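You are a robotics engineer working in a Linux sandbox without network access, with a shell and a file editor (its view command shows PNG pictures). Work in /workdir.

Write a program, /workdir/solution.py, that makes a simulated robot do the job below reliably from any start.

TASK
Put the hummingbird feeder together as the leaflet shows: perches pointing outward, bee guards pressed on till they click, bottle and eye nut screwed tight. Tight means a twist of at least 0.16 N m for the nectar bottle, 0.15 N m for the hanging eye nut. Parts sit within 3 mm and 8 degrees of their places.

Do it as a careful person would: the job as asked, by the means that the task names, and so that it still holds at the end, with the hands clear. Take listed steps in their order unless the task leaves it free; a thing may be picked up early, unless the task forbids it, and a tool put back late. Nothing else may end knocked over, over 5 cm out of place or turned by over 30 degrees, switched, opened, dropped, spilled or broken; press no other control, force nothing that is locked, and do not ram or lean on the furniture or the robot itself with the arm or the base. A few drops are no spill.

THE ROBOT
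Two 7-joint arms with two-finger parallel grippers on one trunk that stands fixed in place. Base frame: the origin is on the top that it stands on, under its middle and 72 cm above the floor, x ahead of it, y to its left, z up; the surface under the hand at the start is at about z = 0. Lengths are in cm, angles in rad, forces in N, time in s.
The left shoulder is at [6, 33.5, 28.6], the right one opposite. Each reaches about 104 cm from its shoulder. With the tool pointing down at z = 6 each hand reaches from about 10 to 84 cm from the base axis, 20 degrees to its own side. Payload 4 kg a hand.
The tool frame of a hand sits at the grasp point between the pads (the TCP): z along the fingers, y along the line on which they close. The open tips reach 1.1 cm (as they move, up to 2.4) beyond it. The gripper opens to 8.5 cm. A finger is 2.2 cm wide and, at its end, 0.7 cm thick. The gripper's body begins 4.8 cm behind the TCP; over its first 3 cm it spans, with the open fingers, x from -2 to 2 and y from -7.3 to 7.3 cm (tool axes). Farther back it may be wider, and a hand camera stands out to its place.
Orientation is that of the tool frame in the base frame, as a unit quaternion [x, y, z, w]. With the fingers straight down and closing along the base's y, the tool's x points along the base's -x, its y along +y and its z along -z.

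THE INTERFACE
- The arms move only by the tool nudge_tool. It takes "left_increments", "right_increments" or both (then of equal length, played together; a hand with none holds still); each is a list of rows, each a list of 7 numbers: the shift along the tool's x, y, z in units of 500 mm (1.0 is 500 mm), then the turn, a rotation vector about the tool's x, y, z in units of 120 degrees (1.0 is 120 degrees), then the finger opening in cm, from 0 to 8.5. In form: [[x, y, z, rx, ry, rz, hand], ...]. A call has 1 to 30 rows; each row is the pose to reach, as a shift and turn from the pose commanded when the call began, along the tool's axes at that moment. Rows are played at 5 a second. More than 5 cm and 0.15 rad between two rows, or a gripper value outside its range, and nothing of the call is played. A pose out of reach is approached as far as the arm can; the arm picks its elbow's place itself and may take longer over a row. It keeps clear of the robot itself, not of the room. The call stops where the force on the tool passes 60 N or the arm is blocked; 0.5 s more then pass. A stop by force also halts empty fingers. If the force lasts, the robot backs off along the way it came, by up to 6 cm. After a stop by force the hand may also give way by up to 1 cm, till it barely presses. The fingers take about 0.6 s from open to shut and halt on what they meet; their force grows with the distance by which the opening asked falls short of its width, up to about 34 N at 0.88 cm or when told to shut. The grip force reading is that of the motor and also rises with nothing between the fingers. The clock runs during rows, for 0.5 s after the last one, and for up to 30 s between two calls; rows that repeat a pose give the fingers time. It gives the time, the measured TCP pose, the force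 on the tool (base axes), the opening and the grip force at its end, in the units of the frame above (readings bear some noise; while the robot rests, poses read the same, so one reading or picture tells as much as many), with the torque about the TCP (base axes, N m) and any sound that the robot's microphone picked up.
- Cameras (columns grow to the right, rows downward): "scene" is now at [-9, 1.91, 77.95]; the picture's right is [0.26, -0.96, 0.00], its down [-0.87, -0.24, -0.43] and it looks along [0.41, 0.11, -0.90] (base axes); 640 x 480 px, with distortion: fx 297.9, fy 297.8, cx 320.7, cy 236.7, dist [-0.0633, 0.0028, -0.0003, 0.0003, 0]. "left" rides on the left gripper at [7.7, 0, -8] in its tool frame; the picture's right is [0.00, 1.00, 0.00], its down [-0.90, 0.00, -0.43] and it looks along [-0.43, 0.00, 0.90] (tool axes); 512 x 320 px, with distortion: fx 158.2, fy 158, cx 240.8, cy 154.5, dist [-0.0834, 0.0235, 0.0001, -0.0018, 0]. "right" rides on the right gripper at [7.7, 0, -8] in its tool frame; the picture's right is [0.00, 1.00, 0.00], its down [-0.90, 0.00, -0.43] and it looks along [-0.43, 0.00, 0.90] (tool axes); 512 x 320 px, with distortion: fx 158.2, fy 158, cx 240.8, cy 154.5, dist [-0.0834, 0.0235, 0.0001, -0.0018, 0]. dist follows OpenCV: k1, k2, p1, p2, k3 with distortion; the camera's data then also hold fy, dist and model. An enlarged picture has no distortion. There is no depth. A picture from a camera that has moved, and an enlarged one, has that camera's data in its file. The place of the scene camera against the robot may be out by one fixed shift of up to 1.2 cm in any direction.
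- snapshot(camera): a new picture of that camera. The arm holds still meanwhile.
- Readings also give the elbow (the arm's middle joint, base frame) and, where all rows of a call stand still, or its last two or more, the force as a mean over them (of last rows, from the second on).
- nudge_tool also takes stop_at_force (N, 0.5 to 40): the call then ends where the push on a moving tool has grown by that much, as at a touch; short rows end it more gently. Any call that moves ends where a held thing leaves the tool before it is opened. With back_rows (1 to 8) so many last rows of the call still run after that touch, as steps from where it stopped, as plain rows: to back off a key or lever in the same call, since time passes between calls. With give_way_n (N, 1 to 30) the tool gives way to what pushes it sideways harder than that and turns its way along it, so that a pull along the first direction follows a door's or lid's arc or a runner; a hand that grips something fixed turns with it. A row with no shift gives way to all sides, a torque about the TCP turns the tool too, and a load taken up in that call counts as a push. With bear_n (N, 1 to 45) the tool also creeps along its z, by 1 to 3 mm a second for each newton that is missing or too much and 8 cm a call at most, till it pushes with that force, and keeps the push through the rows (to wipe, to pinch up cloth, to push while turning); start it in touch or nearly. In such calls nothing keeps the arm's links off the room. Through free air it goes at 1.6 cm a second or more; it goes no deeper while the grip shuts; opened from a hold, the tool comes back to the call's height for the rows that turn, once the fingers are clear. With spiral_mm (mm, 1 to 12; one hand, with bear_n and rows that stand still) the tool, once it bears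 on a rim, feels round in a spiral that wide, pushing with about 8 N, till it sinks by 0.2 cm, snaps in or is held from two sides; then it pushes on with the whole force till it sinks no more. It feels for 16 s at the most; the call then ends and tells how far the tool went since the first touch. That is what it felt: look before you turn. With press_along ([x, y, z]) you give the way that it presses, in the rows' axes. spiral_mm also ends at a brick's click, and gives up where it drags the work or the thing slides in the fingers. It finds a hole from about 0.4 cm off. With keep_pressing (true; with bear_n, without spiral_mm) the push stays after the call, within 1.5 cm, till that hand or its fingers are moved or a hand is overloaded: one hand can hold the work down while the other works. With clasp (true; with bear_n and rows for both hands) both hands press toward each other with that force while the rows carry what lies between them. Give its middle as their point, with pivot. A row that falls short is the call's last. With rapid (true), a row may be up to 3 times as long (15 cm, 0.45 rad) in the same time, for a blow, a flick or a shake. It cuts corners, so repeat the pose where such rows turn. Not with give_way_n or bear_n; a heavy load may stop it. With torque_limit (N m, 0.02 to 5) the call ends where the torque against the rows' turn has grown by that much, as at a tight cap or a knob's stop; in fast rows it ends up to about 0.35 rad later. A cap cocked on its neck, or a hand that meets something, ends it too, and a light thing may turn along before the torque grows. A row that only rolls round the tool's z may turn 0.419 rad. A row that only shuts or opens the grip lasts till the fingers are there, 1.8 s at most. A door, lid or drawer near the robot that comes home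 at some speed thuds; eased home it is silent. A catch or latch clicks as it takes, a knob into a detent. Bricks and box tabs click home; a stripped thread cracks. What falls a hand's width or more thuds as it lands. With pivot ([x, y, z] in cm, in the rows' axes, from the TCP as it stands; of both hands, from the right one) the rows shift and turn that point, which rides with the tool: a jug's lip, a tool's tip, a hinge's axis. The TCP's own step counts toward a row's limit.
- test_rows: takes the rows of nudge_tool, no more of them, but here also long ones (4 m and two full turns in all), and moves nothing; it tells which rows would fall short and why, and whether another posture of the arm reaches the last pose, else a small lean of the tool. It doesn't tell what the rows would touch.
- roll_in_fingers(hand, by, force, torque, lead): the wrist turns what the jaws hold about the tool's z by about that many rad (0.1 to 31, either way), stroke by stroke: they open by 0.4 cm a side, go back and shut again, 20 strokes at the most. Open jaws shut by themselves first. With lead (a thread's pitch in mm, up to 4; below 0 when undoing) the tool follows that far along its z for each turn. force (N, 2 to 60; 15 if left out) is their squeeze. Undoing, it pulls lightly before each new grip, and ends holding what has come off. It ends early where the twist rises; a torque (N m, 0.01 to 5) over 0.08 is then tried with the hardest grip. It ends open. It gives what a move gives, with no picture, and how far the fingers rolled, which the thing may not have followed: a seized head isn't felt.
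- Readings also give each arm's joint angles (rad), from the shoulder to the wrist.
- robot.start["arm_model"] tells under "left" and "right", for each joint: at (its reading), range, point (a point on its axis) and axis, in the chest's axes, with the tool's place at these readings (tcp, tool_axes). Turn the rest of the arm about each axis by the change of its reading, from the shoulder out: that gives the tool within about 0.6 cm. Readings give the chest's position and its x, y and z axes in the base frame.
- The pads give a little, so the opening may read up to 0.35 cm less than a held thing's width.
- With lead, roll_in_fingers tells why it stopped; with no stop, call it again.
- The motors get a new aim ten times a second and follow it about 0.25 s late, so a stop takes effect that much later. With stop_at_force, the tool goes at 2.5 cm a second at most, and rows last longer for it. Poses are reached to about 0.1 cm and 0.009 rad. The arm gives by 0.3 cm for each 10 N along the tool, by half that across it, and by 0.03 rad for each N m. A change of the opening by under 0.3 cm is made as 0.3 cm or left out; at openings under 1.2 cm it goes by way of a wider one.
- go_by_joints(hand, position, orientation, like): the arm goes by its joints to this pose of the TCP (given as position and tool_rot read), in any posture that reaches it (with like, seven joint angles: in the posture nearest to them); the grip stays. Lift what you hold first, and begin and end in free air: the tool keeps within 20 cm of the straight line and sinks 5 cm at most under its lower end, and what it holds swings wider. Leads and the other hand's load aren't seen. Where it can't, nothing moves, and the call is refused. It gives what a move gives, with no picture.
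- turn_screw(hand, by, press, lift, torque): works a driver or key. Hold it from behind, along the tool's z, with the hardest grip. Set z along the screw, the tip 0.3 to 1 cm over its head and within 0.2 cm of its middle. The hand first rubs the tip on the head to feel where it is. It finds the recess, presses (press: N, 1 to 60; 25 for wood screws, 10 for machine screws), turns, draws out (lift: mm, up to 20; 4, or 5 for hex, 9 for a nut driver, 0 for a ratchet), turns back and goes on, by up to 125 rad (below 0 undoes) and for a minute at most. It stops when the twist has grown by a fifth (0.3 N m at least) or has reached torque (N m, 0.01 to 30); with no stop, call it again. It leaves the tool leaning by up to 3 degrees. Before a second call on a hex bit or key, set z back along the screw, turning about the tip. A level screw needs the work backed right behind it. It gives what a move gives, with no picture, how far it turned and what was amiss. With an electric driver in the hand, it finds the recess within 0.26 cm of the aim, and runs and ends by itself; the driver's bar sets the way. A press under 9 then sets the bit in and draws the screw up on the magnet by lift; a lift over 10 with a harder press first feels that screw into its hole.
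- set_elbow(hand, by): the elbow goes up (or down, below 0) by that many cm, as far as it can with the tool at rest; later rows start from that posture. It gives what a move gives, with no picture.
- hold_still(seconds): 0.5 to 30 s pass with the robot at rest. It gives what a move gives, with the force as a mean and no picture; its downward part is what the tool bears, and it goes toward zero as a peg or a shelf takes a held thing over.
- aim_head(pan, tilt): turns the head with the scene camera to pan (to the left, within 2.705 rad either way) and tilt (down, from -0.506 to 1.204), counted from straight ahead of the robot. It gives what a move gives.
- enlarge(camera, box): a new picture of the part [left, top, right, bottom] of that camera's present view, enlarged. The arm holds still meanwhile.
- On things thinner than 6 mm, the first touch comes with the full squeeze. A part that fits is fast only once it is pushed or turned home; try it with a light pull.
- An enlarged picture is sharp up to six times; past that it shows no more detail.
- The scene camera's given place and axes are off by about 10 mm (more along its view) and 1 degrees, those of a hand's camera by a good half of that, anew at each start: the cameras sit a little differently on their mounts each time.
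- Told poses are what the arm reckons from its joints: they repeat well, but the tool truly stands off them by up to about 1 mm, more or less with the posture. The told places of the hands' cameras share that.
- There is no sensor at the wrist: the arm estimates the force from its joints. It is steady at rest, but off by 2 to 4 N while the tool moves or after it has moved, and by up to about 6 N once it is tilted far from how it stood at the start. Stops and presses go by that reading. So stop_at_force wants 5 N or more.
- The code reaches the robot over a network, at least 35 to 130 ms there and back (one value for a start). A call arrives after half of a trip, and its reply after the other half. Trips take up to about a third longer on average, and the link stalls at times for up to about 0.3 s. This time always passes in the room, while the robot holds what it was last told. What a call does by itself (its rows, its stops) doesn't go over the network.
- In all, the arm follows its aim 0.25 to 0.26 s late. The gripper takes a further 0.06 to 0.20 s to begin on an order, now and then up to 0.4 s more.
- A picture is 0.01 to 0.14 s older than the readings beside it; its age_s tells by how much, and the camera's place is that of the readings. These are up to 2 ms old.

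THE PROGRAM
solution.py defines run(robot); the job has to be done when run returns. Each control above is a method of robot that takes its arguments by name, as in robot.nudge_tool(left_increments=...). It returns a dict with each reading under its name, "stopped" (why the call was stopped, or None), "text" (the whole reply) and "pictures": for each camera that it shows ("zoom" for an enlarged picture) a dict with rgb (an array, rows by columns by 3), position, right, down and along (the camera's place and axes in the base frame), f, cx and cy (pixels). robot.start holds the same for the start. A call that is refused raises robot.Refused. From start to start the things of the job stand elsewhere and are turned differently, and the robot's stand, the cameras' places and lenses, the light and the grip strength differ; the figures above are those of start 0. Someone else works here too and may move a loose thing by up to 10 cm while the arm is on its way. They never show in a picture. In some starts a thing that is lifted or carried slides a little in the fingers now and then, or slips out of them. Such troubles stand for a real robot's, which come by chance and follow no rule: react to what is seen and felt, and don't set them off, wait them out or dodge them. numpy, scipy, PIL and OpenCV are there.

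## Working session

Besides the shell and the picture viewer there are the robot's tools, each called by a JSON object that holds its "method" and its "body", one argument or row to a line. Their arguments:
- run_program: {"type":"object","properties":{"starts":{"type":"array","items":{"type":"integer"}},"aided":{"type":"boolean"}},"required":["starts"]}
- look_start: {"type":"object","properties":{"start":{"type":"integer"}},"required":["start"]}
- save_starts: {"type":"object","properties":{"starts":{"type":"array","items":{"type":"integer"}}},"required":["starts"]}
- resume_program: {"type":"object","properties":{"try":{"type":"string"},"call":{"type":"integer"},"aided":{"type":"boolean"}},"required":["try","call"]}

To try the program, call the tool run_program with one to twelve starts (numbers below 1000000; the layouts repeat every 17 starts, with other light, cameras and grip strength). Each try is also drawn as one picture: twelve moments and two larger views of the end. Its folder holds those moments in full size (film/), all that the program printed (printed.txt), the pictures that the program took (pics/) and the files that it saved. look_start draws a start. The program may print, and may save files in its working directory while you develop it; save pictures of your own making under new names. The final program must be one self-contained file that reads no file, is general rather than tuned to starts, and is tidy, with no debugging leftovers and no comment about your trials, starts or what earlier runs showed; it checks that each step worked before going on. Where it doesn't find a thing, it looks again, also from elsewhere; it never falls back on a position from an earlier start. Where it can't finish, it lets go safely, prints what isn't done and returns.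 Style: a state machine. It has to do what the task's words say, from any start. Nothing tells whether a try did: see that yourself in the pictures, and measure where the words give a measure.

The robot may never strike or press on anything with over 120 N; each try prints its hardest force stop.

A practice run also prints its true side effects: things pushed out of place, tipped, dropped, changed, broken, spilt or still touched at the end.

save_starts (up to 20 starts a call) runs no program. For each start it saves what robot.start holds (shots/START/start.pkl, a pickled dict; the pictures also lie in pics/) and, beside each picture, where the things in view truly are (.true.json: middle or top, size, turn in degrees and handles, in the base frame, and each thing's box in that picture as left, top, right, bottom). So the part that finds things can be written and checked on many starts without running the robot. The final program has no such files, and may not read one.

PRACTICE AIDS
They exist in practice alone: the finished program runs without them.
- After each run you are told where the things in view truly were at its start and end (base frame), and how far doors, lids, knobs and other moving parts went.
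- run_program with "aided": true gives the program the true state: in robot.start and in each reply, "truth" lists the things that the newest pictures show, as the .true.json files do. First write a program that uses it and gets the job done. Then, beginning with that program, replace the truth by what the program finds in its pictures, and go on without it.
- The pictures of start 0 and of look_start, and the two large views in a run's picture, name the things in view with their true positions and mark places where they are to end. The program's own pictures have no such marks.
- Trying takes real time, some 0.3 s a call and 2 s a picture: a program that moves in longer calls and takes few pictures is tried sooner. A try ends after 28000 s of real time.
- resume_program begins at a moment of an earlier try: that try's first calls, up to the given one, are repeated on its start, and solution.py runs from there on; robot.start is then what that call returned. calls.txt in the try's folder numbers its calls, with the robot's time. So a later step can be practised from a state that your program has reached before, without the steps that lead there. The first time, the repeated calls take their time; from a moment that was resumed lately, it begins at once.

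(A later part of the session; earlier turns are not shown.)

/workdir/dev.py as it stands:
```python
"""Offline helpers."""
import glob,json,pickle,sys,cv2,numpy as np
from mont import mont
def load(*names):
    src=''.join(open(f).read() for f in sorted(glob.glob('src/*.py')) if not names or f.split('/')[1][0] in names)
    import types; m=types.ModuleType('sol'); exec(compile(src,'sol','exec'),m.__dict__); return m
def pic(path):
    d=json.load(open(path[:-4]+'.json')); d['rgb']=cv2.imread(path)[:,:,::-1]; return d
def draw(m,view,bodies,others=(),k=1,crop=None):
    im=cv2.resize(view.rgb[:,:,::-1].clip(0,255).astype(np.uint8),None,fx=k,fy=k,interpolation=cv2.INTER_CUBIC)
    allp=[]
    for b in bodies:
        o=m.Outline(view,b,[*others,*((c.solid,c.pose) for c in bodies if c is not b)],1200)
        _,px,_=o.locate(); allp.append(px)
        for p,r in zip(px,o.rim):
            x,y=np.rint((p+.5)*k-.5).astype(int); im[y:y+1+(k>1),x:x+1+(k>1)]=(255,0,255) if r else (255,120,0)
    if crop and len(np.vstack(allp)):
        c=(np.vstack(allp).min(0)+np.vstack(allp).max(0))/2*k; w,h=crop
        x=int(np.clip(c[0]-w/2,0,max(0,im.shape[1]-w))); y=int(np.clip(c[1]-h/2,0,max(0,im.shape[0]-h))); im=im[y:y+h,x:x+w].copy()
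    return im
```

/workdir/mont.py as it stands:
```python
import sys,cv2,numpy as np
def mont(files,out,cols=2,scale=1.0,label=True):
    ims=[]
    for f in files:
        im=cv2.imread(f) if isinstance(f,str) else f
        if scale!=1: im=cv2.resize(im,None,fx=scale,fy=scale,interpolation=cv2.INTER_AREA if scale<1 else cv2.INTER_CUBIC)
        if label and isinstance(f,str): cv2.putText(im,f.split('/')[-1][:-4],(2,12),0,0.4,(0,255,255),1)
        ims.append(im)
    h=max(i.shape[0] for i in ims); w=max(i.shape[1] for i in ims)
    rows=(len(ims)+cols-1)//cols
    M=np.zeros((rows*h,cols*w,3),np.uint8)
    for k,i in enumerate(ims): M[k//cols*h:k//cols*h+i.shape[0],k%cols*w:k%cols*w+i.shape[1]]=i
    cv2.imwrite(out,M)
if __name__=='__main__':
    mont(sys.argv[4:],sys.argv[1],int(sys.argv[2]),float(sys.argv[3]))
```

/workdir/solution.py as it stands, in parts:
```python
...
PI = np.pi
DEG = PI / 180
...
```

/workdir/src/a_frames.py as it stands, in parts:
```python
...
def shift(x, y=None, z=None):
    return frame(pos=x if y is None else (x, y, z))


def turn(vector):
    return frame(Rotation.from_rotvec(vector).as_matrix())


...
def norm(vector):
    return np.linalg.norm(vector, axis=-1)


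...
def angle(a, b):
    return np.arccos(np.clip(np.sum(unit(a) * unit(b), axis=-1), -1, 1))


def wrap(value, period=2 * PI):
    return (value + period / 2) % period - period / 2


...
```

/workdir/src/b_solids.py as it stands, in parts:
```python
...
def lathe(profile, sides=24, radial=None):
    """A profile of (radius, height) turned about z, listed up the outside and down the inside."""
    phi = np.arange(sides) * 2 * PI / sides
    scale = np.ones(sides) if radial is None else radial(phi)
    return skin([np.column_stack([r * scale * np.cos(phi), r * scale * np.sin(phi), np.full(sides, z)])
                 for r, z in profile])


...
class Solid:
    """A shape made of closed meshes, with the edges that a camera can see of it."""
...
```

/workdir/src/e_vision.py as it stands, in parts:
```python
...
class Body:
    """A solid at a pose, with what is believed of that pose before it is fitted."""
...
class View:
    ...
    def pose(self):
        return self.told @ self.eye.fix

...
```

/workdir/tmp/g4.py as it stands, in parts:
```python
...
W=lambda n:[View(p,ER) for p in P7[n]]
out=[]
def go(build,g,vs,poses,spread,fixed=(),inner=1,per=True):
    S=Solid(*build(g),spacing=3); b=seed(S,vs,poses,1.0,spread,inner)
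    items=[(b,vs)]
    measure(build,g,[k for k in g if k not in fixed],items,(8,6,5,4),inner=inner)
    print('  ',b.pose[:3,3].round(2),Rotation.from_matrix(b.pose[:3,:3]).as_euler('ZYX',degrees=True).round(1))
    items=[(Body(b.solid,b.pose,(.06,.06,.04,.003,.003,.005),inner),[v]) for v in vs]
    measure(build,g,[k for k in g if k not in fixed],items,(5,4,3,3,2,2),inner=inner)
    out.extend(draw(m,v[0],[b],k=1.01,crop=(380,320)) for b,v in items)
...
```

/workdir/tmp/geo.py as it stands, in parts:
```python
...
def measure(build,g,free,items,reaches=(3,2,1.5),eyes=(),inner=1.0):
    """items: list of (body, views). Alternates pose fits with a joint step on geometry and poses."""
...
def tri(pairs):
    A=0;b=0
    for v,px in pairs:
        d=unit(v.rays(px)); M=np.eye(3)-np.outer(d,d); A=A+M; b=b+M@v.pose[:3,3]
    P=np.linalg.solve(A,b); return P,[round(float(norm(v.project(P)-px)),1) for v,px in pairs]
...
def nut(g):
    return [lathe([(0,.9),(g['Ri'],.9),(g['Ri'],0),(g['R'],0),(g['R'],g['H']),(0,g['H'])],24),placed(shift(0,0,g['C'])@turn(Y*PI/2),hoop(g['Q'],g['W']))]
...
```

```bash
cd /workdir; cat tmp/geo.py tmp/g4.py tmp/exp2.py
```

```text
import sys; sys.path.insert(0,'.')
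from dev import *
m=load('a','b','e'); globals().update({k:v for k,v in m.__dict__.items() if not k.startswith('__')})
def basin(g):
    rim=lathe([(0,0),(g['R'],0),(g['R'],g['H']),(g['Ri'],g['H']),(g['Ri'],g['F']),(g['No'],g['F']),(g['No'],g['NH']),(g['Nc'],g['NH']),(g['Ni'],g['NH']-(g['Nc']-g['Ni'])*g['Nk']),(g['Ni'],g['NB']),(0,g['NB'])],48)
    tube=placed(shift(g['Tr'],0,0),lathe([(0,g['F']-.05),(g['To'],g['F']-.05),(g['To'],g['TH']-g['Tc']),(g['Tt'],g['TH']),(g['Ti'],g['TH']),(g['Ti'],g['TH']-.05),(0,g['TH']-.05)],16))
    sq=lambda phi: np.ones(len(phi))*2**.5
    sock=placed(shift(g['Sr'],0,0)@turn(Z*PI/4),lathe([(0,0),(g['So'],0),(g['So'],g['SH']),(g['Sc'],g['SH']),(g['Si'],g['SH']-g['Sd']),(g['Si'],.4),(0,.4)],4,sq))
    return [rim]+repeated(5,tube,sock)
G=dict(R=7.0,H=1.8,Ri=6.55,F=.3,No=1.6,NH=3.4,Nc=1.3,Ni=1.15,Nk=1.5,NB=1.0,Tr=4.5,To=.35,TH=4.05,Tc=.2,Tt=.26,Ti=.15,Sr=8.15,So=.7,SH=2.0,Sc=.45,Si=.33,Sd=.15)
def measure(build,g,free,items,reaches=(3,2,1.5),eyes=(),inner=1.0):
    """items: list of (body, views). Alternates pose fits with a joint step on geometry and poses."""
    for reach in reaches:
        S=Solid(*build(g),spacing=3)
        raw=np.vstack([a for a,_ in build(g)]); idx=cKDTree(raw).query(S.points)[1]
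        D=[(np.vstack([a for a,_ in build({**g,k:g[k]+1e-4})])-raw)[idx]/1e-4 for k in free]
        rows=[];rhs=[];n=len(free)+6*len(items)+6*len(eyes)
        for bi,(b,views) in enumerate(items):
            b.solid=S; b.inner=inner; fit([b],views,(reach,))
            for v in views:
                o=Outline(v,b,most=1500)
                if not len(o.points): continue
                off=o.seek(reach); local,px,nr=o.locate()
                A,Bb=S.points[S.edges[:,0]],S.points[S.edges[:,1]]
                d=Bb-A; t=np.clip(np.einsum('nek,ek->ne',o.points[:,None]-A,d)/np.sum(d*d,1),0,1)
                e=norm(A+t[...,None]*d-o.points[:,None]).argmin(1); t=t[np.arange(len(e)),e][:,None]
                sl=np.column_stack([nr,-np.sum(nr*local[:,:2],1)/local[:,2]])*v.focal/local[:,2:]
                w=sl@v.pose[:3,:3].T; gm=w@b.pose[:3,:3]
                J=np.zeros((len(e),n))
                for k in range(len(free)): J[:,k]=np.sum(gm*(D[k][S.edges[e,0]]*(1-t)+D[k][S.edges[e,1]]*t),1)
                J[:,len(free)+6*bi:][:,:6]=np.hstack([w,np.cross((o.points-S.middle)@b.pose[:3,:3].T,w)])
                if v.eye in eyes: J[:,len(free)+6*len(items)+6*eyes.index(v.eye):][:,:6]=-np.hstack([sl,np.cross(local,sl)])
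                W=np.sqrt(o.trust*o.weight/(1+(off/reach/.7)**2)**2)*.4
                rows.append(J*W[:,None]); rhs.append(off*W)
        J=np.vstack(rows); r=np.concatenate(rhs)
        P=np.r_[np.full(len(free),1/.1**2),np.concatenate([1/b.spread**2 for b,_ in items]+[1/e.spread**2 for e in eyes])]
        dx=np.linalg.solve(J.T@J+np.diag(P),J.T@r)
        ch=dx[len(free):].reshape(-1,2,3)
        for (b,_),(mv,tw) in zip(items,ch): b.pose=shift(mv)@turn_about(tw,carry(b.pose,S.middle))@b.pose
        for e,(mv,tw) in zip(eyes,ch[len(items):]): e.fix=e.fix@shift(mv)@turn(tw)
        for k,a in zip(free,dx): g[k]+=a
    sd=np.sqrt(np.diag(np.linalg.inv(J.T@J+np.diag(P))))
    print({k:f'{g[k]:.3f}'+('?' if s>.03 else '') for k,s in zip(free,sd)},[round(b.score,2) for b,_ in items])
    for b,_ in items: b.solid=Solid(*build(g),spacing=3)
EL,ER=Eye('left'),Eye('right')
V=lambda n,e: View(pic(f'runs/006_start17/pics/{n:03d}_zoom.png'),e)
P7=pickle.load(open('runs/007_start17/pics.pkl','rb'))
def rectify(v,T,half,ppc,grid=.5):
    """Picture of the plane z=0 of frame T, with a grid."""
    n=int(2*half*ppc); a=(np.arange(n)+.5)/ppc-half
    P=np.stack([*np.meshgrid(a,-a),np.zeros((n,n))],-1)
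    im=sample(v.rgb,v.project(carry(T,P.reshape(-1,3))).reshape(n,n,2))[:,:,::-1].clip(0,255).astype(np.uint8).copy()
    for g in np.arange(-np.floor(half/grid)*grid,half,grid):
        for h in np.arange(-np.floor(half/grid)*grid,half,grid):
            cv2.drawMarker(im,(int((g+half)*ppc),int((h+half)*ppc)),(0,0,255) if abs(g)<1e-6 or abs(h)<1e-6 else (255,80,0),0,4)
    return im
def tri(pairs):
    A=0;b=0
    for v,px in pairs:
        d=unit(v.rays(px)); M=np.eye(3)-np.outer(d,d); A=A+M; b=b+M@v.pose[:3,3]
    P=np.linalg.solve(A,b); return P,[round(float(norm(v.project(P)-px)),1) for v,px in pairs]
def petals(d,rp):
    def f(phi):
        a=wrap(phi,2*PI/5); return d*np.cos(a)+np.sqrt(rp**2-(d*np.sin(a))**2)
    return f
def flower(g):
    return [lathe([(.4,0),(1,0),(1,g['H']),(.4,g['H']),(.4,0)],40,petals(g['d'],g['rp'])),
            lathe([(g['Ri'],0),(g['Ro'],0),(g['Ro'],g['HH']),(g['Rc'],g['HH']),(g['Ri'],g['HH']-g['c']),(g['Ri'],0)],24)]
def cover(g):
    hole=placed(shift(g['Tr'],0,0),lathe([(g['h']+.1,0.001),(g['h']+.1,g['T']-.001),(g['h'],g['T']-.001),(g['h'],0.001),(g['h']+.1,0.001)],16))
    return [lathe([(g['Ci'],0),(g['R'],0),(g['R'],g['T']),(g['Co'],g['T']),(g['Co'],g['H']),(g['Ci'],g['H']),(g['Ci'],0)],48)]+repeated(5,placed(shift(g['Tr'],0,0),lathe([(0,g['T']-.01),(g['h'],g['T']-.01),(g['h'],g['T']+.01),(0,g['T']+.01)],16)))
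def moat(g):
    return [lathe([(g['Ti'],0),(g['B'],0),(g['R'],g['H']),(g['Ri'],g['H']),(g['Bi'],g['F']),(g['To'],g['F']),(g['To'],g['TH']),(g['Tc'],g['TH']),(g['Ti'],g['TH']-.15),(g['Ti'],0)],32)]
def guard(g):
    a=np.linspace(0,PI/2,6)
    return [lathe([(0,0),(g['R'],0),(g['R'],g['H']),(0,g['H'])],24),lathe([(0,g['H'])]+list(zip(g['D']*np.cos(a),g['H']+g['DH']*np.sin(a))),24)]
def nut(g):
    return [lathe([(0,.9),(g['Ri'],.9),(g['Ri'],0),(g['R'],0),(g['R'],g['H']),(0,g['H'])],24),placed(shift(0,0,g['C'])@turn(Y*PI/2),hoop(g['Q'],g['W']))]
def perch(g):
    return [block((-g['bx'],g['bx']),(-g['by'],g['by']),(0,g['bz']),g['bv']),block((-g['px'],g['px']),(-g['py'],g['py']),(-g['pz'],.1),.05),rod((0,0,g['sz']),(g['L'],0,g['sz']),g['sr']),rod((g['L'],-g['W'],g['sz']),(g['L'],g['W'],g['sz']),g['br'])]
def bottle(g):
    return [lathe([(0,0),(g['Nr'],0),(g['Nr'],g['Nh']),(g['Fr'],g['Nh']),(g['Fr'],g['Fh']),(g['S0'],g['Fh']),(g['S0'],g['Z0']),(g['R'],g['Z1']),(g['R'],g['Z2']),(g['Cr'],g['Z3']),(g['Cr'],g['Z4']),(g['Sr'],g['Z4']),(g['Sr'],g['Z5']),(0,g['Z5'])],32)]
def seed(S,views,poses,reach,spread,inner=1):
    best=[]
    for T in poses:
        b=Body(S,T,None,inner); a=slide(views[0],b,reach); best.append((a,b.pose))
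    best.sort(key=lambda x:-x[0]); b=Body(S,best[0][1],spread,inner); fit([b],views,(10,8,6,4,3)); return b
exec(open('tmp/geo.py').read())
EL.fix,ER.fix,G=pickle.load(open('tmp/cal17b.pkl','rb'))
W=lambda n:[View(p,ER) for p in P7[n]]
out=[]
def go(build,g,vs,poses,spread,fixed=(),inner=1,per=True):
    S=Solid(*build(g),spacing=3); b=seed(S,vs,poses,1.0,spread,inner)
    items=[(b,vs)]
    measure(build,g,[k for k in g if k not in fixed],items,(8,6,5,4),inner=inner)
    print('  ',b.pose[:3,3].round(2),Rotation.from_matrix(b.pose[:3,:3]).as_euler('ZYX',degrees=True).round(1))
    items=[(Body(b.solid,b.pose,(.06,.06,.04,.003,.003,.005),inner),[v]) for v in vs]
    measure(build,g,[k for k in g if k not in fixed],items,(5,4,3,3,2,2),inner=inner)
    out.extend(draw(m,v[0],[b],k=1.01,crop=(380,320)) for b,v in items)
go(flower,dict(d=.8,rp=.88,H=.7,Ri=.4,Ro=.8,HH=.9,Rc=.52,c=.12),W('flower'),[shift(28.45,-3.7,0)@turn(Z*a*DEG) for a in range(0,72,8)],FLAT)
go(cover,dict(R=7.2,T=.4,Tr=4.7,h=.48,Ci=1.85,Co=2.3,H=1.4),[V(15,EL),V(18,EL)],[shift(40.5,36,0)@turn(Z*55*DEG)],FLAT)
go(moat,dict(Ti=.36,B=2.1,R=2.6,H=2.2,Ri=2.3,Bi=1.85,F=.3,To=.85,TH=2.0,Tc=.5),[V(59,ER)]+W('moat'),[shift(43.2,9.5,0)],FLAT)
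go(guard,dict(R=.85,H=.75,D=.8,DH=.85),W('guard2'),[shift(15.55,12.85,0)],FLAT)
go(nut,dict(Ri=.35,R=1.0,H=1.2,C=2.2,Q=.95,W=.2),W('nut'),[shift(36.3,-4.4,.75)@turn(Z*a*DEG)@turn(Y*103*DEG)@shift(0,0,-1.5) for a in range(0,360,10)],FREE)
go(perch,dict(bx=.6,by=.6,bz=1.2,bv=.1,px=.28,py=.28,pz=1.3,sz=.6,L=3.55,sr=.22,W=1.55,br=.25),[V(n,EL) for n in (23,35,38)],[shift(27.3,65.2,.7)@turn(-Z*171*DEG)@turn(Y*23*DEG)@shift(-1.6,0,0)],FREE,inner=.3)
mont(out,'tmp/a.png',4)
import time, pickle
class Xp:
    def __init__(s, robot):
        s.robot=robot; s.r=robot.start; s.open={'left':8.5,'right':8.5}; s.log=[]; s.pics={}
        chest=frame(np.array(s.r['chest axes']).T,s.r['chest position'])
        s.ch={h:Chain(robot.start['arm_model'][h],chest) for h in HANDS} if 'arm_model' in robot.start else None
    def call(s,name,**k):
        r=getattr(s.robot,name)(**k)
        if 'left_position' in r: s.r=r
        s.log.append((name,k,{a:b for a,b in r.items() if a!='pictures'}))
        return r
    def q(s,h): return np.array(s.r[h+'_joint angles'])
    def pose(s,h): return frame(Rotation.from_quat(s.r[h+'_tool_rot']).as_matrix(),s.r[h+'_position'])
    def goq(s,h,q):
        T=s.ch[h].forward(q)[0]; q0=s.q(h); t0=s.r['time']; w=time.time()
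        try: r=s.call('go_by_joints',hand=h,position=list(T[:3,3]),orientation=list(Rotation.from_matrix(T[:3,:3]).as_quat()),like=list(q))
        except s.robot.Refused as e:
            print('refused',h,np.round(q,2),e); return False
        print('goq',h,'dq',np.round(np.abs(q-q0).max(),2),np.round(norm(q-q0),2),'t',round(r['time']-t0,1),'real',round(time.time()-w,1),'err',np.round(np.abs(s.q(h)-q).max(),3),r['stopped'])
        return True
    def go(s,h,T):
        i,q=s.ch[h].postures([T])
        if not len(q): print('no ik',h,np.round(T[:3,3])); return False
        return s.goq(h,q[np.argmin(norm(q-s.q(h))*.3+np.abs(q[:,2])+np.abs(q[:,4])*.5)])
    def line(s,h,T,op=None,step=4,**k):
        if op is not None: s.open[h]=op
        A=s.pose(h); P=between(A,T,step); P=P+[P[-1]]
        rows=[list((inverse(A)@p)[:3,3]/50)+list(rotvec((inverse(A)@p)[:3,:3])/(2*PI/3))+[s.open[h]] for p in P]
        return s.call('nudge_tool',**{h+'_increments':rows[:30]},**k)
    def zoom(s,h,P,rad,name):
        c=carry(s.pose(h),[7.7,0,-8]); A=np.array([[0,1,0],[-.903,0,-.43],[-.43,0,.903]])@s.pose(h)[:3,:3].T
        v=A@(np.array(P,float)-c); x,y=v[:2]/v[2]; r2=x*x+y*y; k=1-.0834*r2+.0235*r2*r2
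        u=240.8+158.2*x*k; w=154.5+158*y*k; a=158.2*rad/v[2]
        box=[int(max(0,u-a*1.6)),int(max(0,w-a)),int(min(512,u+a*1.6)),int(min(320,w+a))]
        return s.shot(h,box,name)
    def shot(s,h,box,name):
        try: p=s.call('enlarge',camera=h,box=box)['pictures']['zoom']
        except s.robot.Refused as e: print(name,e); return
        p=dict(p); p['cam']=h; p['tool']=s.pose(h) if h in HANDS else None; p['open']=s.r[h+'_grip_width'] if h in HANDS else None
        p['reading']={a:b for a,b in s.r.items() if a not in('pictures','text','arm_model')}
        s.pics.setdefault(name,[]).append(p); return p
    def look(s,h,P,az,elev,dist,rad,name):
        # camera on top, looking along azimuth az, elev below the horizon
        R=pointing(az*DEG+PI,-(90-elev+25.4)*DEG) if elev<70 else pointing(az*DEG,(90-elev-15)*DEG)
        d=np.array([np.cos(az*DEG)*np.cos(elev*DEG),np.sin(az*DEG)*np.cos(elev*DEG),-np.sin(elev*DEG)])
        T=shift(np.array(P)-d*dist)@R@shift(-7.7,0,8)
        if s.go(h,T): s.zoom(h,P,rad,name)
    def save(s):
        pickle.dump(s.log,open('log.pkl','wb')); pickle.dump(s.pics,open('pics.pkl','wb'))
```

```bash
cd /workdir; cat solution.py | tail -70; python -c "
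import pickle,numpy as np
from mont import mont
P=pickle.load(open('runs/007_start17/pics.pkl','rb'))
print({k:len(v) for k,v in P.items()})
mont([p['rgb'][:,:,::-1].copy() for p in P['grip']],'tmp/a.png',3)
mont([p['rgb'][:,:,::-1].copy() for p in P['fingers']],'tmp/b.png',3)
"
```

```text
        i,q=s.ch[h].postures([T])
        if not len(q): print('no ik',h,np.round(T[:3,3])); return False
        return s.goq(h,q[np.argmin(norm(q-s.q(h))*.3+np.abs(q[:,2])+np.abs(q[:,4])*.5)])
    def line(s,h,T,op=None,step=4,**k):
        if op is not None: s.open[h]=op
        A=s.pose(h); P=between(A,T,step); P=P+[P[-1]]
        rows=[list((inverse(A)@p)[:3,3]/50)+list(rotvec((inverse(A)@p)[:3,:3])/(2*PI/3))+[s.open[h]] for p in P]
        return s.call('nudge_tool',**{h+'_increments':rows[:30]},**k)
    def zoom(s,h,P,rad,name):
        c=carry(s.pose(h),[7.7,0,-8]); A=np.array([[0,1,0],[-.903,0,-.43],[-.43,0,.903]])@s.pose(h)[:3,:3].T
        v=A@(np.array(P,float)-c); x,y=v[:2]/v[2]; r2=x*x+y*y; k=1-.0834*r2+.0235*r2*r2
        u=240.8+158.2*x*k; w=154.5+158*y*k; a=158.2*rad/v[2]
        box=[int(max(0,u-a*1.6)),int(max(0,w-a)),int(min(512,u+a*1.6)),int(min(320,w+a))]
        return s.shot(h,box,name)
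    def shot(s,h,box,name):
        try: p=s.call('enlarge',camera=h,box=box)['pictures']['zoom']
        except s.robot.Refused as e: print(name,e); return
        p=dict(p); p['cam']=h; p['tool']=s.pose(h) if h in HANDS else None; p['open']=s.r[h+'_grip_width'] if h in HANDS else None
        p['reading']={a:b for a,b in s.r.items() if a not in('pictures','text','arm_model')}
        s.pics.setdefault(name,[]).append(p); return p
    def look(s,h,P,az,elev,dist,rad,name):
        # camera on top, looking along azimuth az, elev below the horizon
        R=pointing(az*DEG+PI,-(90-elev+25.4)*DEG) if elev<70 else pointing(az*DEG,(90-elev-15)*DEG)
        d=np.array([np.cos(az*DEG)*np.cos(elev*DEG),np.sin(az*DEG)*np.cos(elev*DEG),-np.sin(elev*DEG)])
        T=shift(np.array(P)-d*dist)@R@shift(-7.7,0,8)
        if s.go(h,T): s.zoom(h,P,rad,name)
    def save(s):
        pickle.dump(s.log,open('log.pkl','wb')); pickle.dump(s.pics,open('pics.pkl','wb'))
import io,contextlib
def run(robot):
    with open('out.txt','w') as f, contextlib.redirect_stdout(f): run2(robot)
def run2(robot):
    x=Xp(robot)
    def park(h): x.goq(h,np.array([0,-0.1,0,1.0,0,1.5,x.q(h)[6]]))
    B=[28.5,16.4,2]
    park('left'); h='right'
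    x.look(h,B,85,55,32,10,'basin'); x.zoom(h,[28.5,8.2,1.5],2,'basin'); x.zoom(h,[28.5,11.8,3],2,'basin'); x.zoom(h,[28.5,16.4,3],3,'basin')
    x.look(h,[43.2,9.5,1],50,50,30,3.2,'moat');x.zoom(h,[55,23,6],6,'leaf')
    x.look(h,[43.2,9.5,1],120,85,19,3.2,'moat')
    for n,P,r in [('flower',[28.4,-3.7,.5],2.2),('nut',[36.3,-4.4,1],2.6)]:
        x.look(h,P,200,85,19,r,n); x.look(h,P,55,40,24,r,n); x.look(h,P,110,40,24,r,n)
    x.look(h,[36.3,-4.4,1],280,85,19,2.6,'nut')
    x.look(h,[33,-15.5,1],200,85,22,5.5,'stand'); x.look(h,[33,-15.5,1],170,50,28,5.5,'stand')
    x.look(h,[51,-13,.8],200,85,19,2,'guard');x.look(h,[51,-13,.8],120,85,19,2,'guard')
    x.look(h,[12,-22,2.5],180,45,36,9,'bottle'); x.look(h,[12,-22,2.5],200,45,36,9,'bottle')
    x.look(h,[15.5,12.9,.8],110,45,30,1.5,'guard2'); x.look(h,[15.5,12.9,.8],150,85,19,1.5,'guard2')
    x.go(h,shift(30,-10,30)@pointing(-PI/6,-60*DEG)); x.shot(h,[0,0,512,320],'mast')
    x.go(h,shift(-5,-22,55)@pointing(-PI/2,-60*DEG)); x.shot(h,[0,0,512,320],'mast')
    x.go(h,shift(-15,-25,15)@pointing(-PI*.6,-50*DEG)); x.shot(h,[0,0,512,320],'mast')
    park(h)
    h='left'
    for az,el,d in [(-90,85,24),(-150,85,24),(-80,50,32)]: x.look(h,[11,-22,2.5],az,el,d,9,'bottle')
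    x.look(h,[0,0,2],-80,50,40,20,'mast')
    x.go(h,shift(40,15,35)@pointing(PI,0))
    # gripper seen by the scene camera
    x.call('aim_head',pan=0.2,tilt=0.7)
    for az in (PI,PI/2):
        x.go(h,shift(42,12,35)@pointing(az,-25*DEG if az==PI else 0))
        for op in (8.5,4,0):
            x.line(h,x.pose(h),op=op); x.line(h,x.pose(h),op=op)
            x.shot('scene',[220,130,420,330],'grip'); x.shot(h,[140,130,340,290],'fingers')
    # table touches
    h='right'
    x.go(h,shift(42,-33,12)@pointing(PI,0))
    for op in (0,2,4,6,8.5):
        x.line(h,shift(42,-33,3.0)@pointing(PI,0),op=op)
        r=x.line(h,shift(42,-33,0.7)@pointing(PI,0),step=0.08,stop_at_force=8)
        print(op,r['right_position'],r['right_contact_force'],r['right_grip_width'],r['stopped'])
    print(r['text'])
    x.save()
{'basin': 3, 'leaf': 1, 'moat': 1, 'flower': 2, 'nut': 3, 'stand': 1, 'guard': 2, 'bottle': 1, 'guard2': 2, 'mast': 3, 'grip': 6, 'fingers': 6}
```

View /workdir/tmp/a.png

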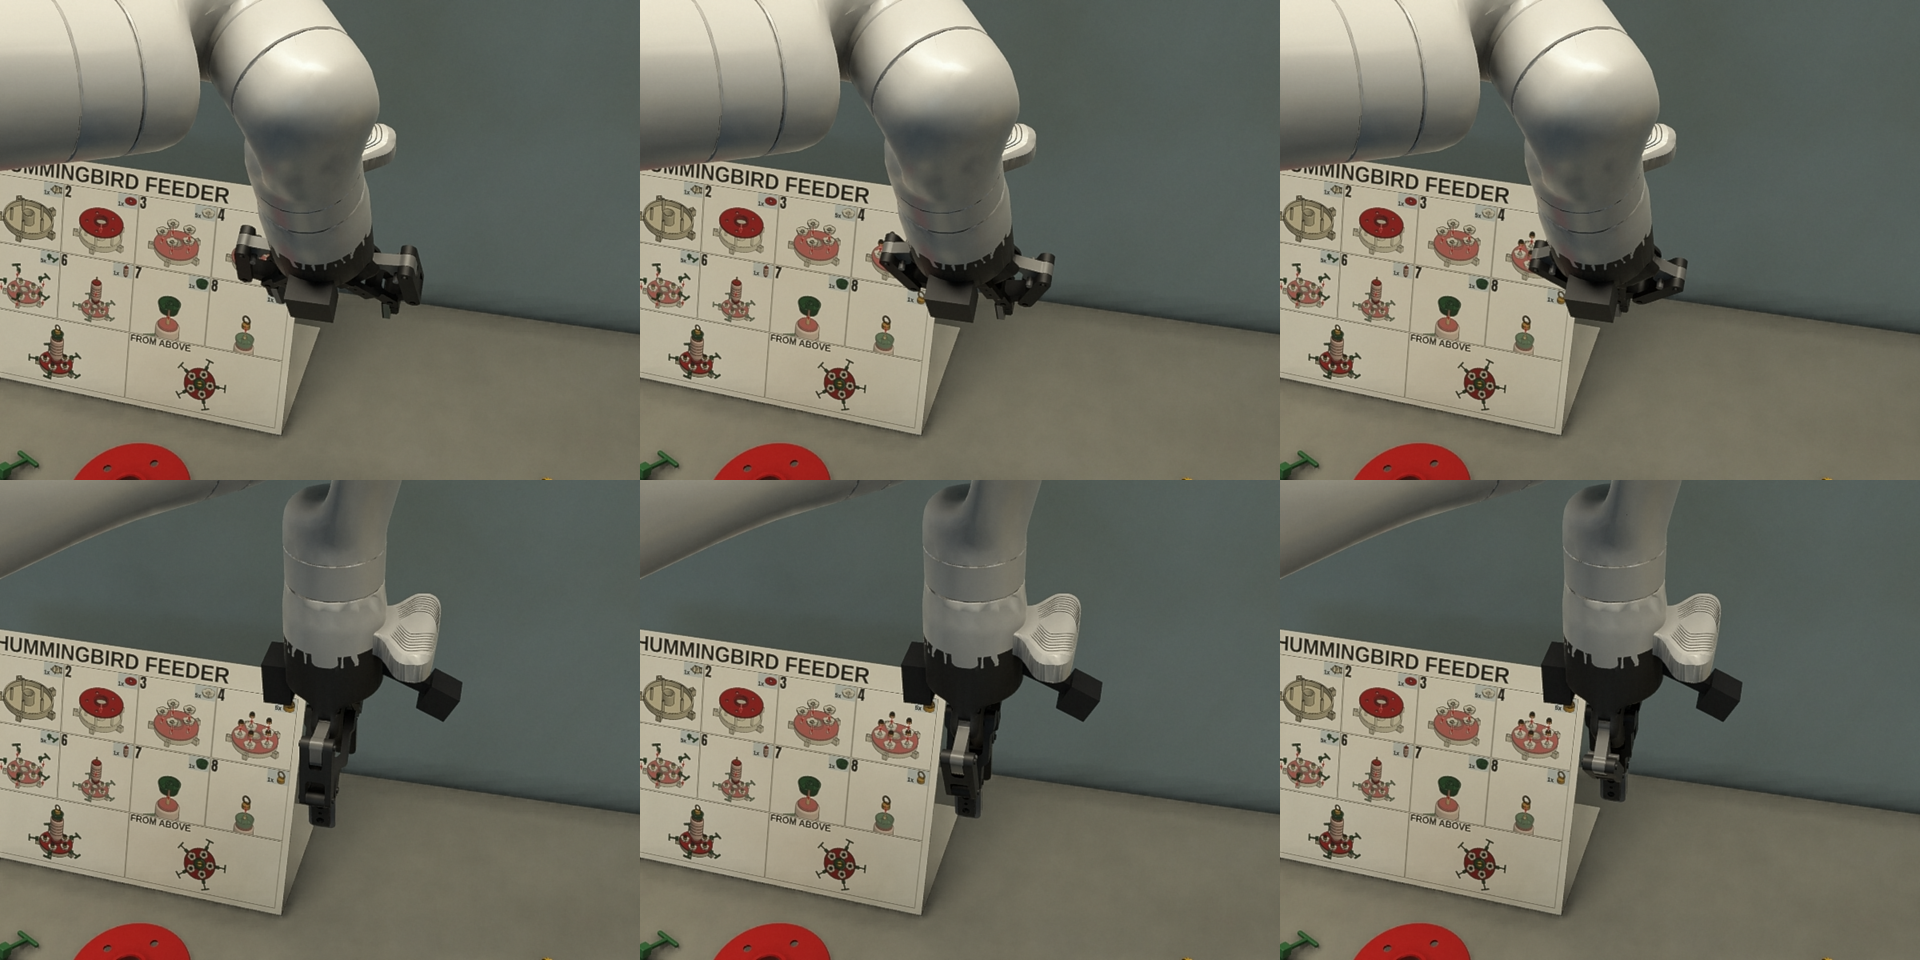

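View /workdir/tmp/b.png

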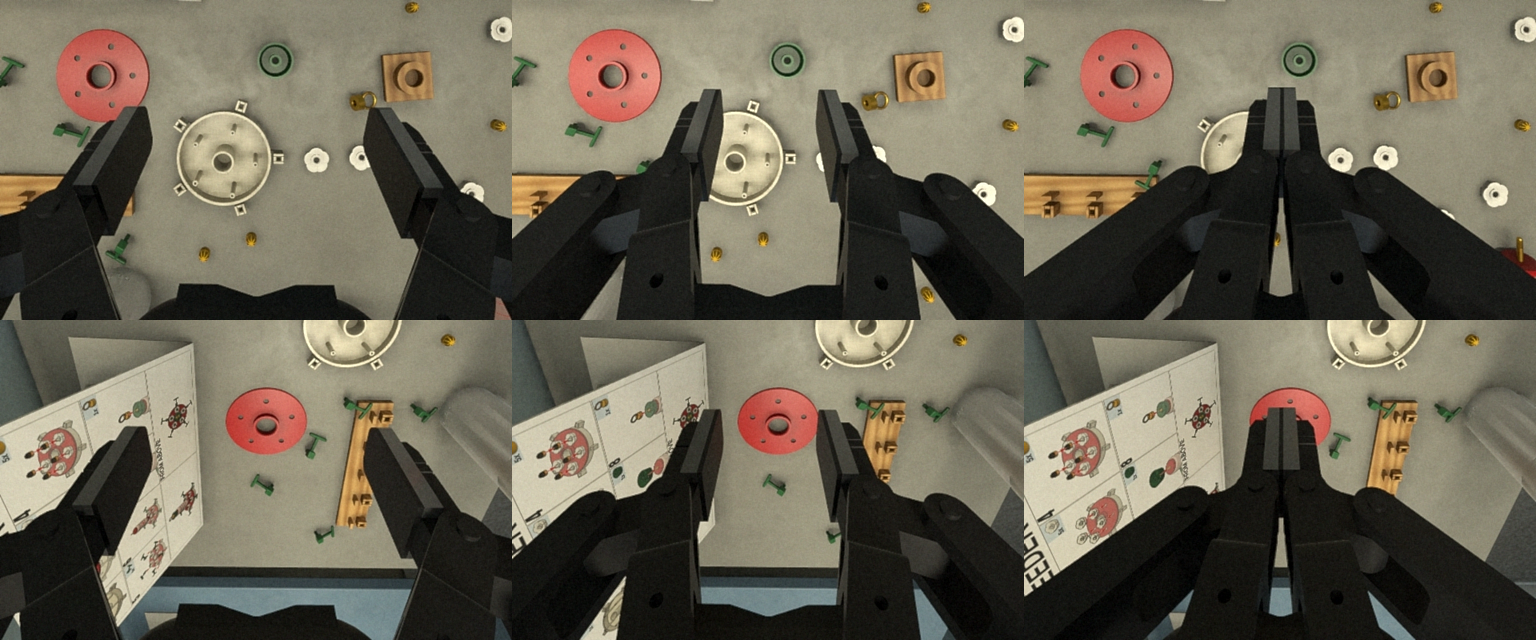

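View /workdir/start0/pics/000_scene.png

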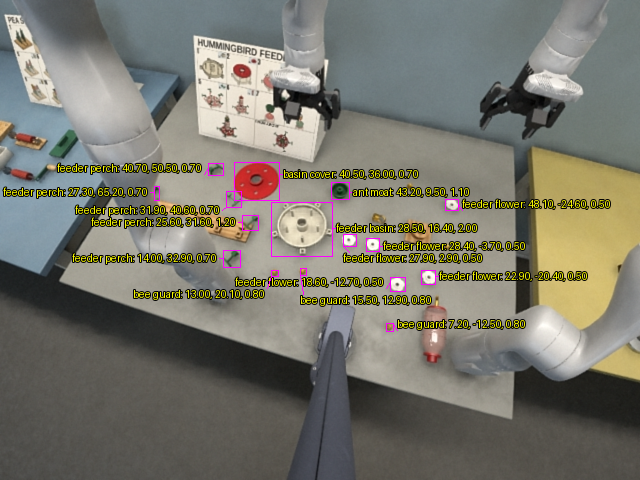

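```bash
cd /workdir; python -c "
import pickle,numpy as np,cv2
from mont import mont
P=pickle.load(open('runs/007_start17/pics.pkl','rb'))
L=[p['rgb'][:,:,::-1].copy() for k in ('flower','nut','bottle','stand') for p in P[k]]
L+=[cv2.imread('runs/003_start0/pics/013_zoom.png'),cv2.imread('runs/003_start0/pics/012_zoom.png')]
mont(L,'tmp/a.png',3)
"; ls runs/004_start0/pics | head -100 | tr '\n' ' '
```

```text
000_left.json 000_left.png 000_right.json 000_right.png 000_scene.json 000_scene.png 002_zoom.json 002_zoom.png 004_zoom.json 004_zoom.png 007_zoom.json 007_zoom.png 009_zoom.json 009_zoom.png 011_zoom.json 011_zoom.png 014_zoom.json 014_zoom.png 016_zoom.json 016_zoom.png 018_zoom.json 018_zoom.png 021_zoom.json 021_zoom.png 023_zoom.json 023_zoom.png 026_zoom.json 026_zoom.png 029_zoom.json 029_zoom.png 031_zoom.json 031_zoom.png 034_zoom.json 034_zoom.png 036_zoom.json 036_zoom.png 038_zoom.json 038_zoom.png 041_zoom.json 041_zoom.png 043_zoom.json 043_zoom.png 045_zoom.json 045_zoom.png 047_zoom.json 047_zoom.png 050_zoom.json 050_zoom.png 052_zoom.json 052_zoom.png 
```

View /workdir/tmp/a.png

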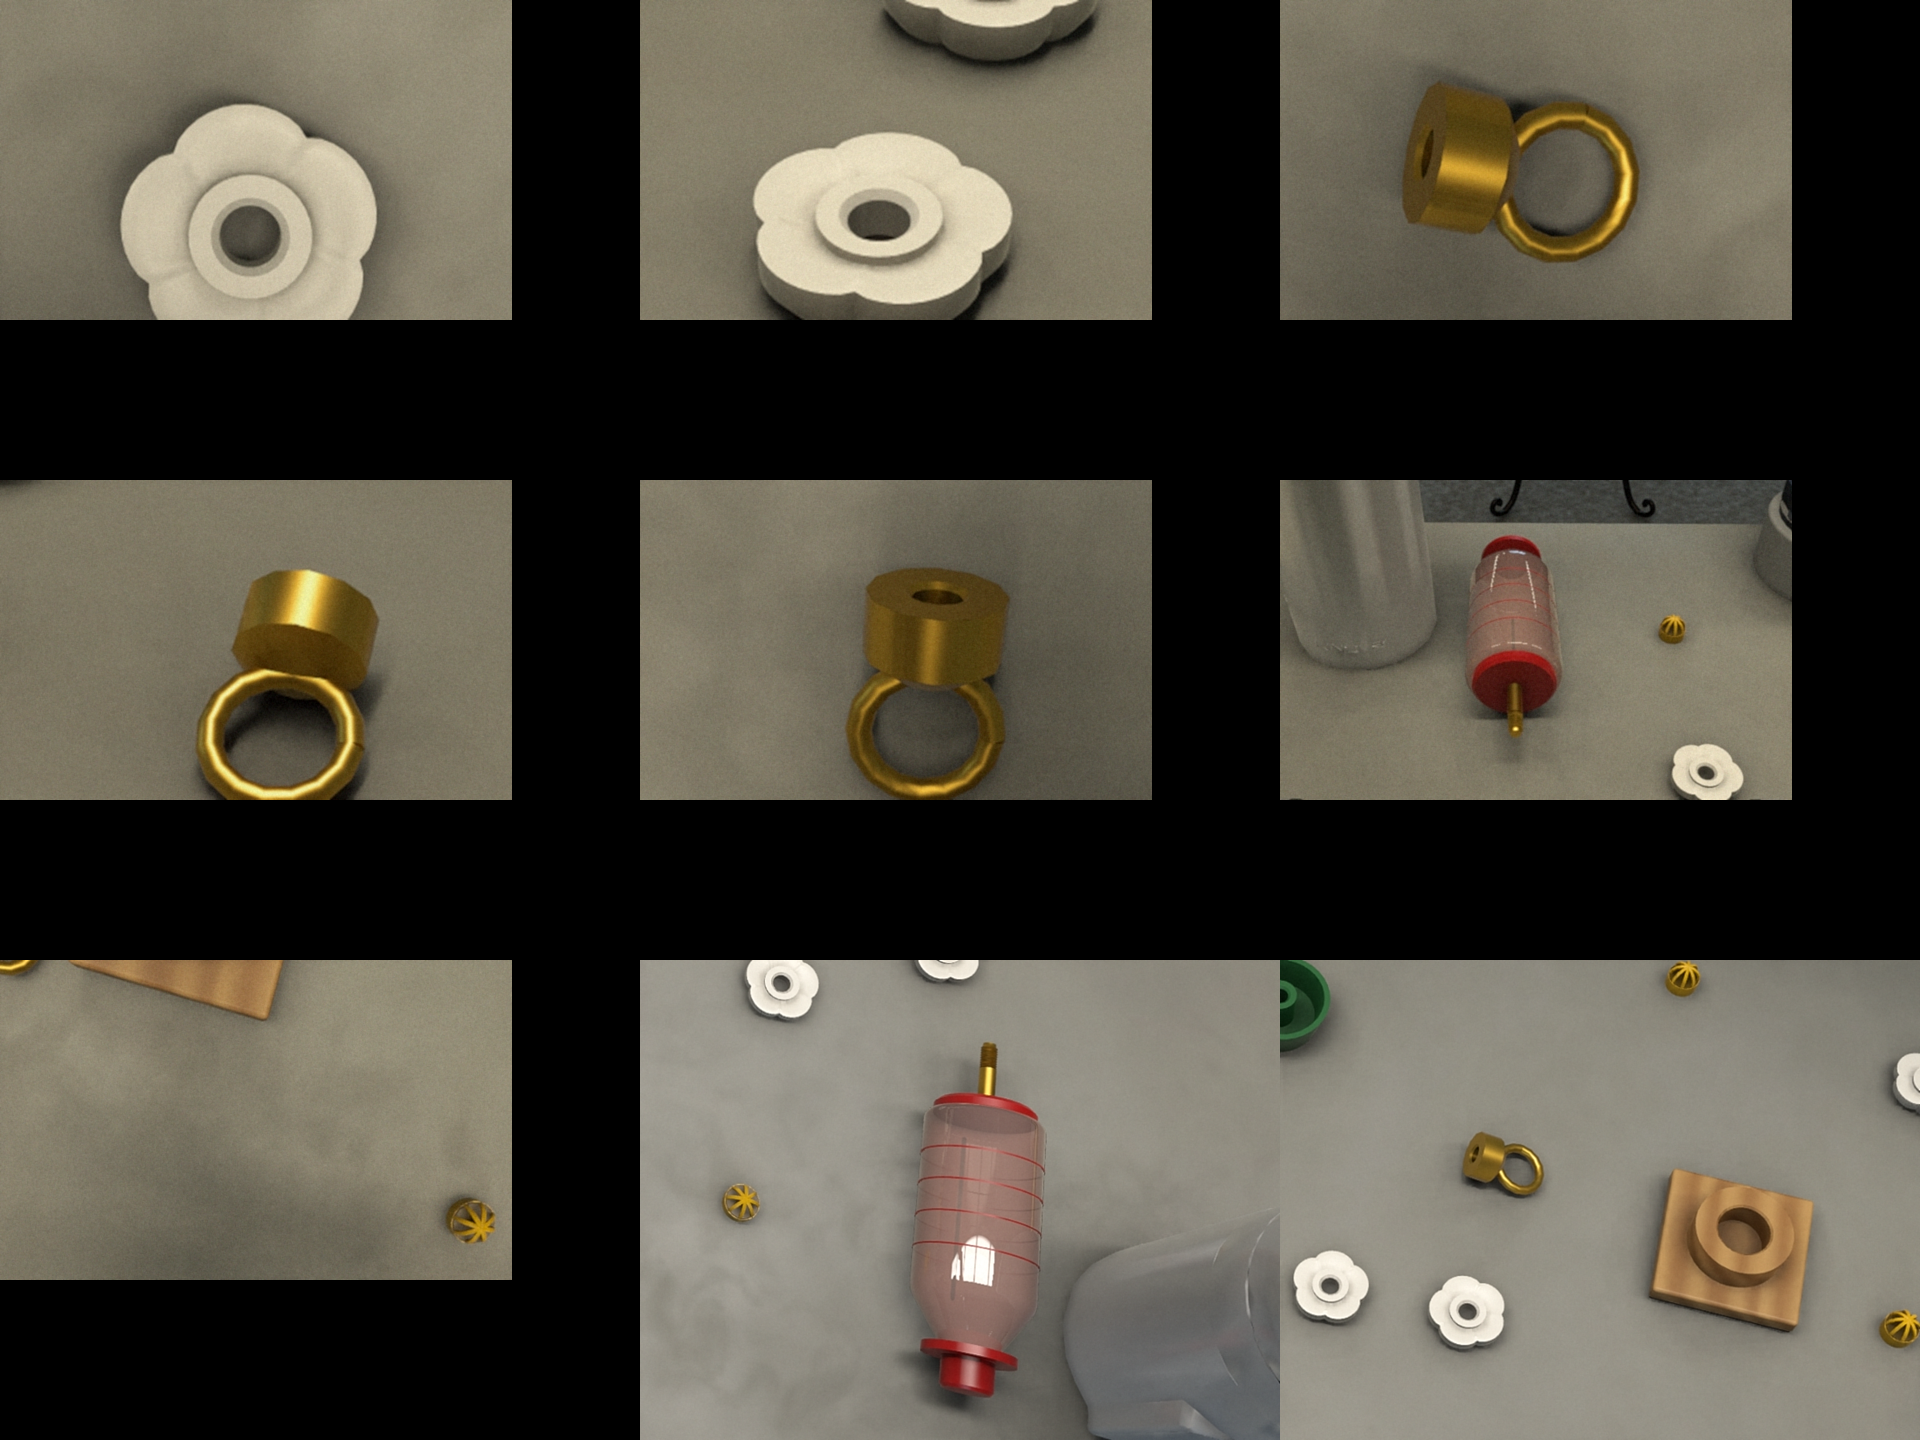

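```bash
cd /workdir; cat > tmp/g5.py <<'E'
exec(open('tmp/g4.py').read().split("go(flower")[0])
def flower(g):
    def f(phi):
        a=np.abs(wrap(phi,2*PI/5))/(PI/5); return g['t']-g['a']*a**2-g['b']*a**4
    return [lathe([(.4,0),(1,0),(1,g['H']),(.4,g['H']),(.4,0)],40,f),
            lathe([(g['Ri'],0),(g['Ro'],0),(g['Ro'],g['HH']),(g['Rc'],g['HH']),(g['Ri'],g['HH']-g['c']),(g['Ri'],0)],24)]
vs=W('flower')
P,e=tri([(vs[0],np.array([250,236.])),(vs[1],np.array([239,214.]))]); print(P,e)
go(flower,dict(t=1.88,a=.2,b=.07,H=.7,Ri=.44,Ro=.9,HH=.9,Rc=.57,c=.12),vs,[shift(*P[:2],0)@turn(Z*a*DEG) for a in range(0,72,6)],(3,3,.2,.002,.002,1))
vs=W('nut')
P,e=tri([(vs[0],np.array([283,180.])),(vs[1],np.array([281,257.])),(vs[2],np.array([286,252.]))]); print(P,e)
Q,e=tri([(vs[0],np.array([147,156.])),(vs[2],np.array([297,116.]))]); print(Q,e,norm(P-Q))
az=np.arctan2(*(P-Q)[1::-1]); T=shift(Q)@turn(Z*az)@turn(Y*angle(Z,P-Q))
g=dict(Ri=.4,R=1.15,H=1.3,C=norm(P-Q),Q=1.1,W=.2)
b=Body(Solid(*nut(g)),T); fit([b],vs,(12,8,6,4)); 
measure(nut,g,list(g),[(b,vs)],(8,6,5,4,3,3)); print(b.pose[:3,3].round(2),Rotation.from_matrix(b.pose[:3,:3]).as_euler('ZYZ',degrees=True).round(1))
out.extend(draw(m,v,[b],k=1.01,crop=(380,320)) for v in vs)
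mont(out,'tmp/a.png',3)
E
python tmp/g5.py
```

```text
[28.57515655 -3.91740805  0.92042033] [1.1, 1.2]
{'t': '1.899', 'a': '0.205', 'b': '0.038', 'H': '0.546', 'Ri': '0.453', 'Ro': '0.907', 'HH': '0.602', 'Rc': '0.576?', 'c': '-0.049'} [0.63]
   [28.56 -3.92  0.37] [26.2  0.2  0.4]
{'t': '1.911', 'a': '0.200', 'b': '0.052', 'H': '0.510', 'Ri': '0.464', 'Ro': '0.909', 'HH': '0.512', 'Rc': '0.579', 'c': '-0.100'} [0.78, 0.69]
[37.25439827 -4.86203566  0.6486567 ] [0.6, 0.5, 0.4]
[36.96914329 -2.50801176  1.69036711] [2.1, 2.1] 2.589972878716952
{'Ri': '0.517', 'R': '1.185', 'H': '1.112', 'C': '2.607', 'Q': '1.125', 'W': '0.155'} [0.67]
[36.97 -2.44  1.52] [-83.9 109.2  -4.6]
```

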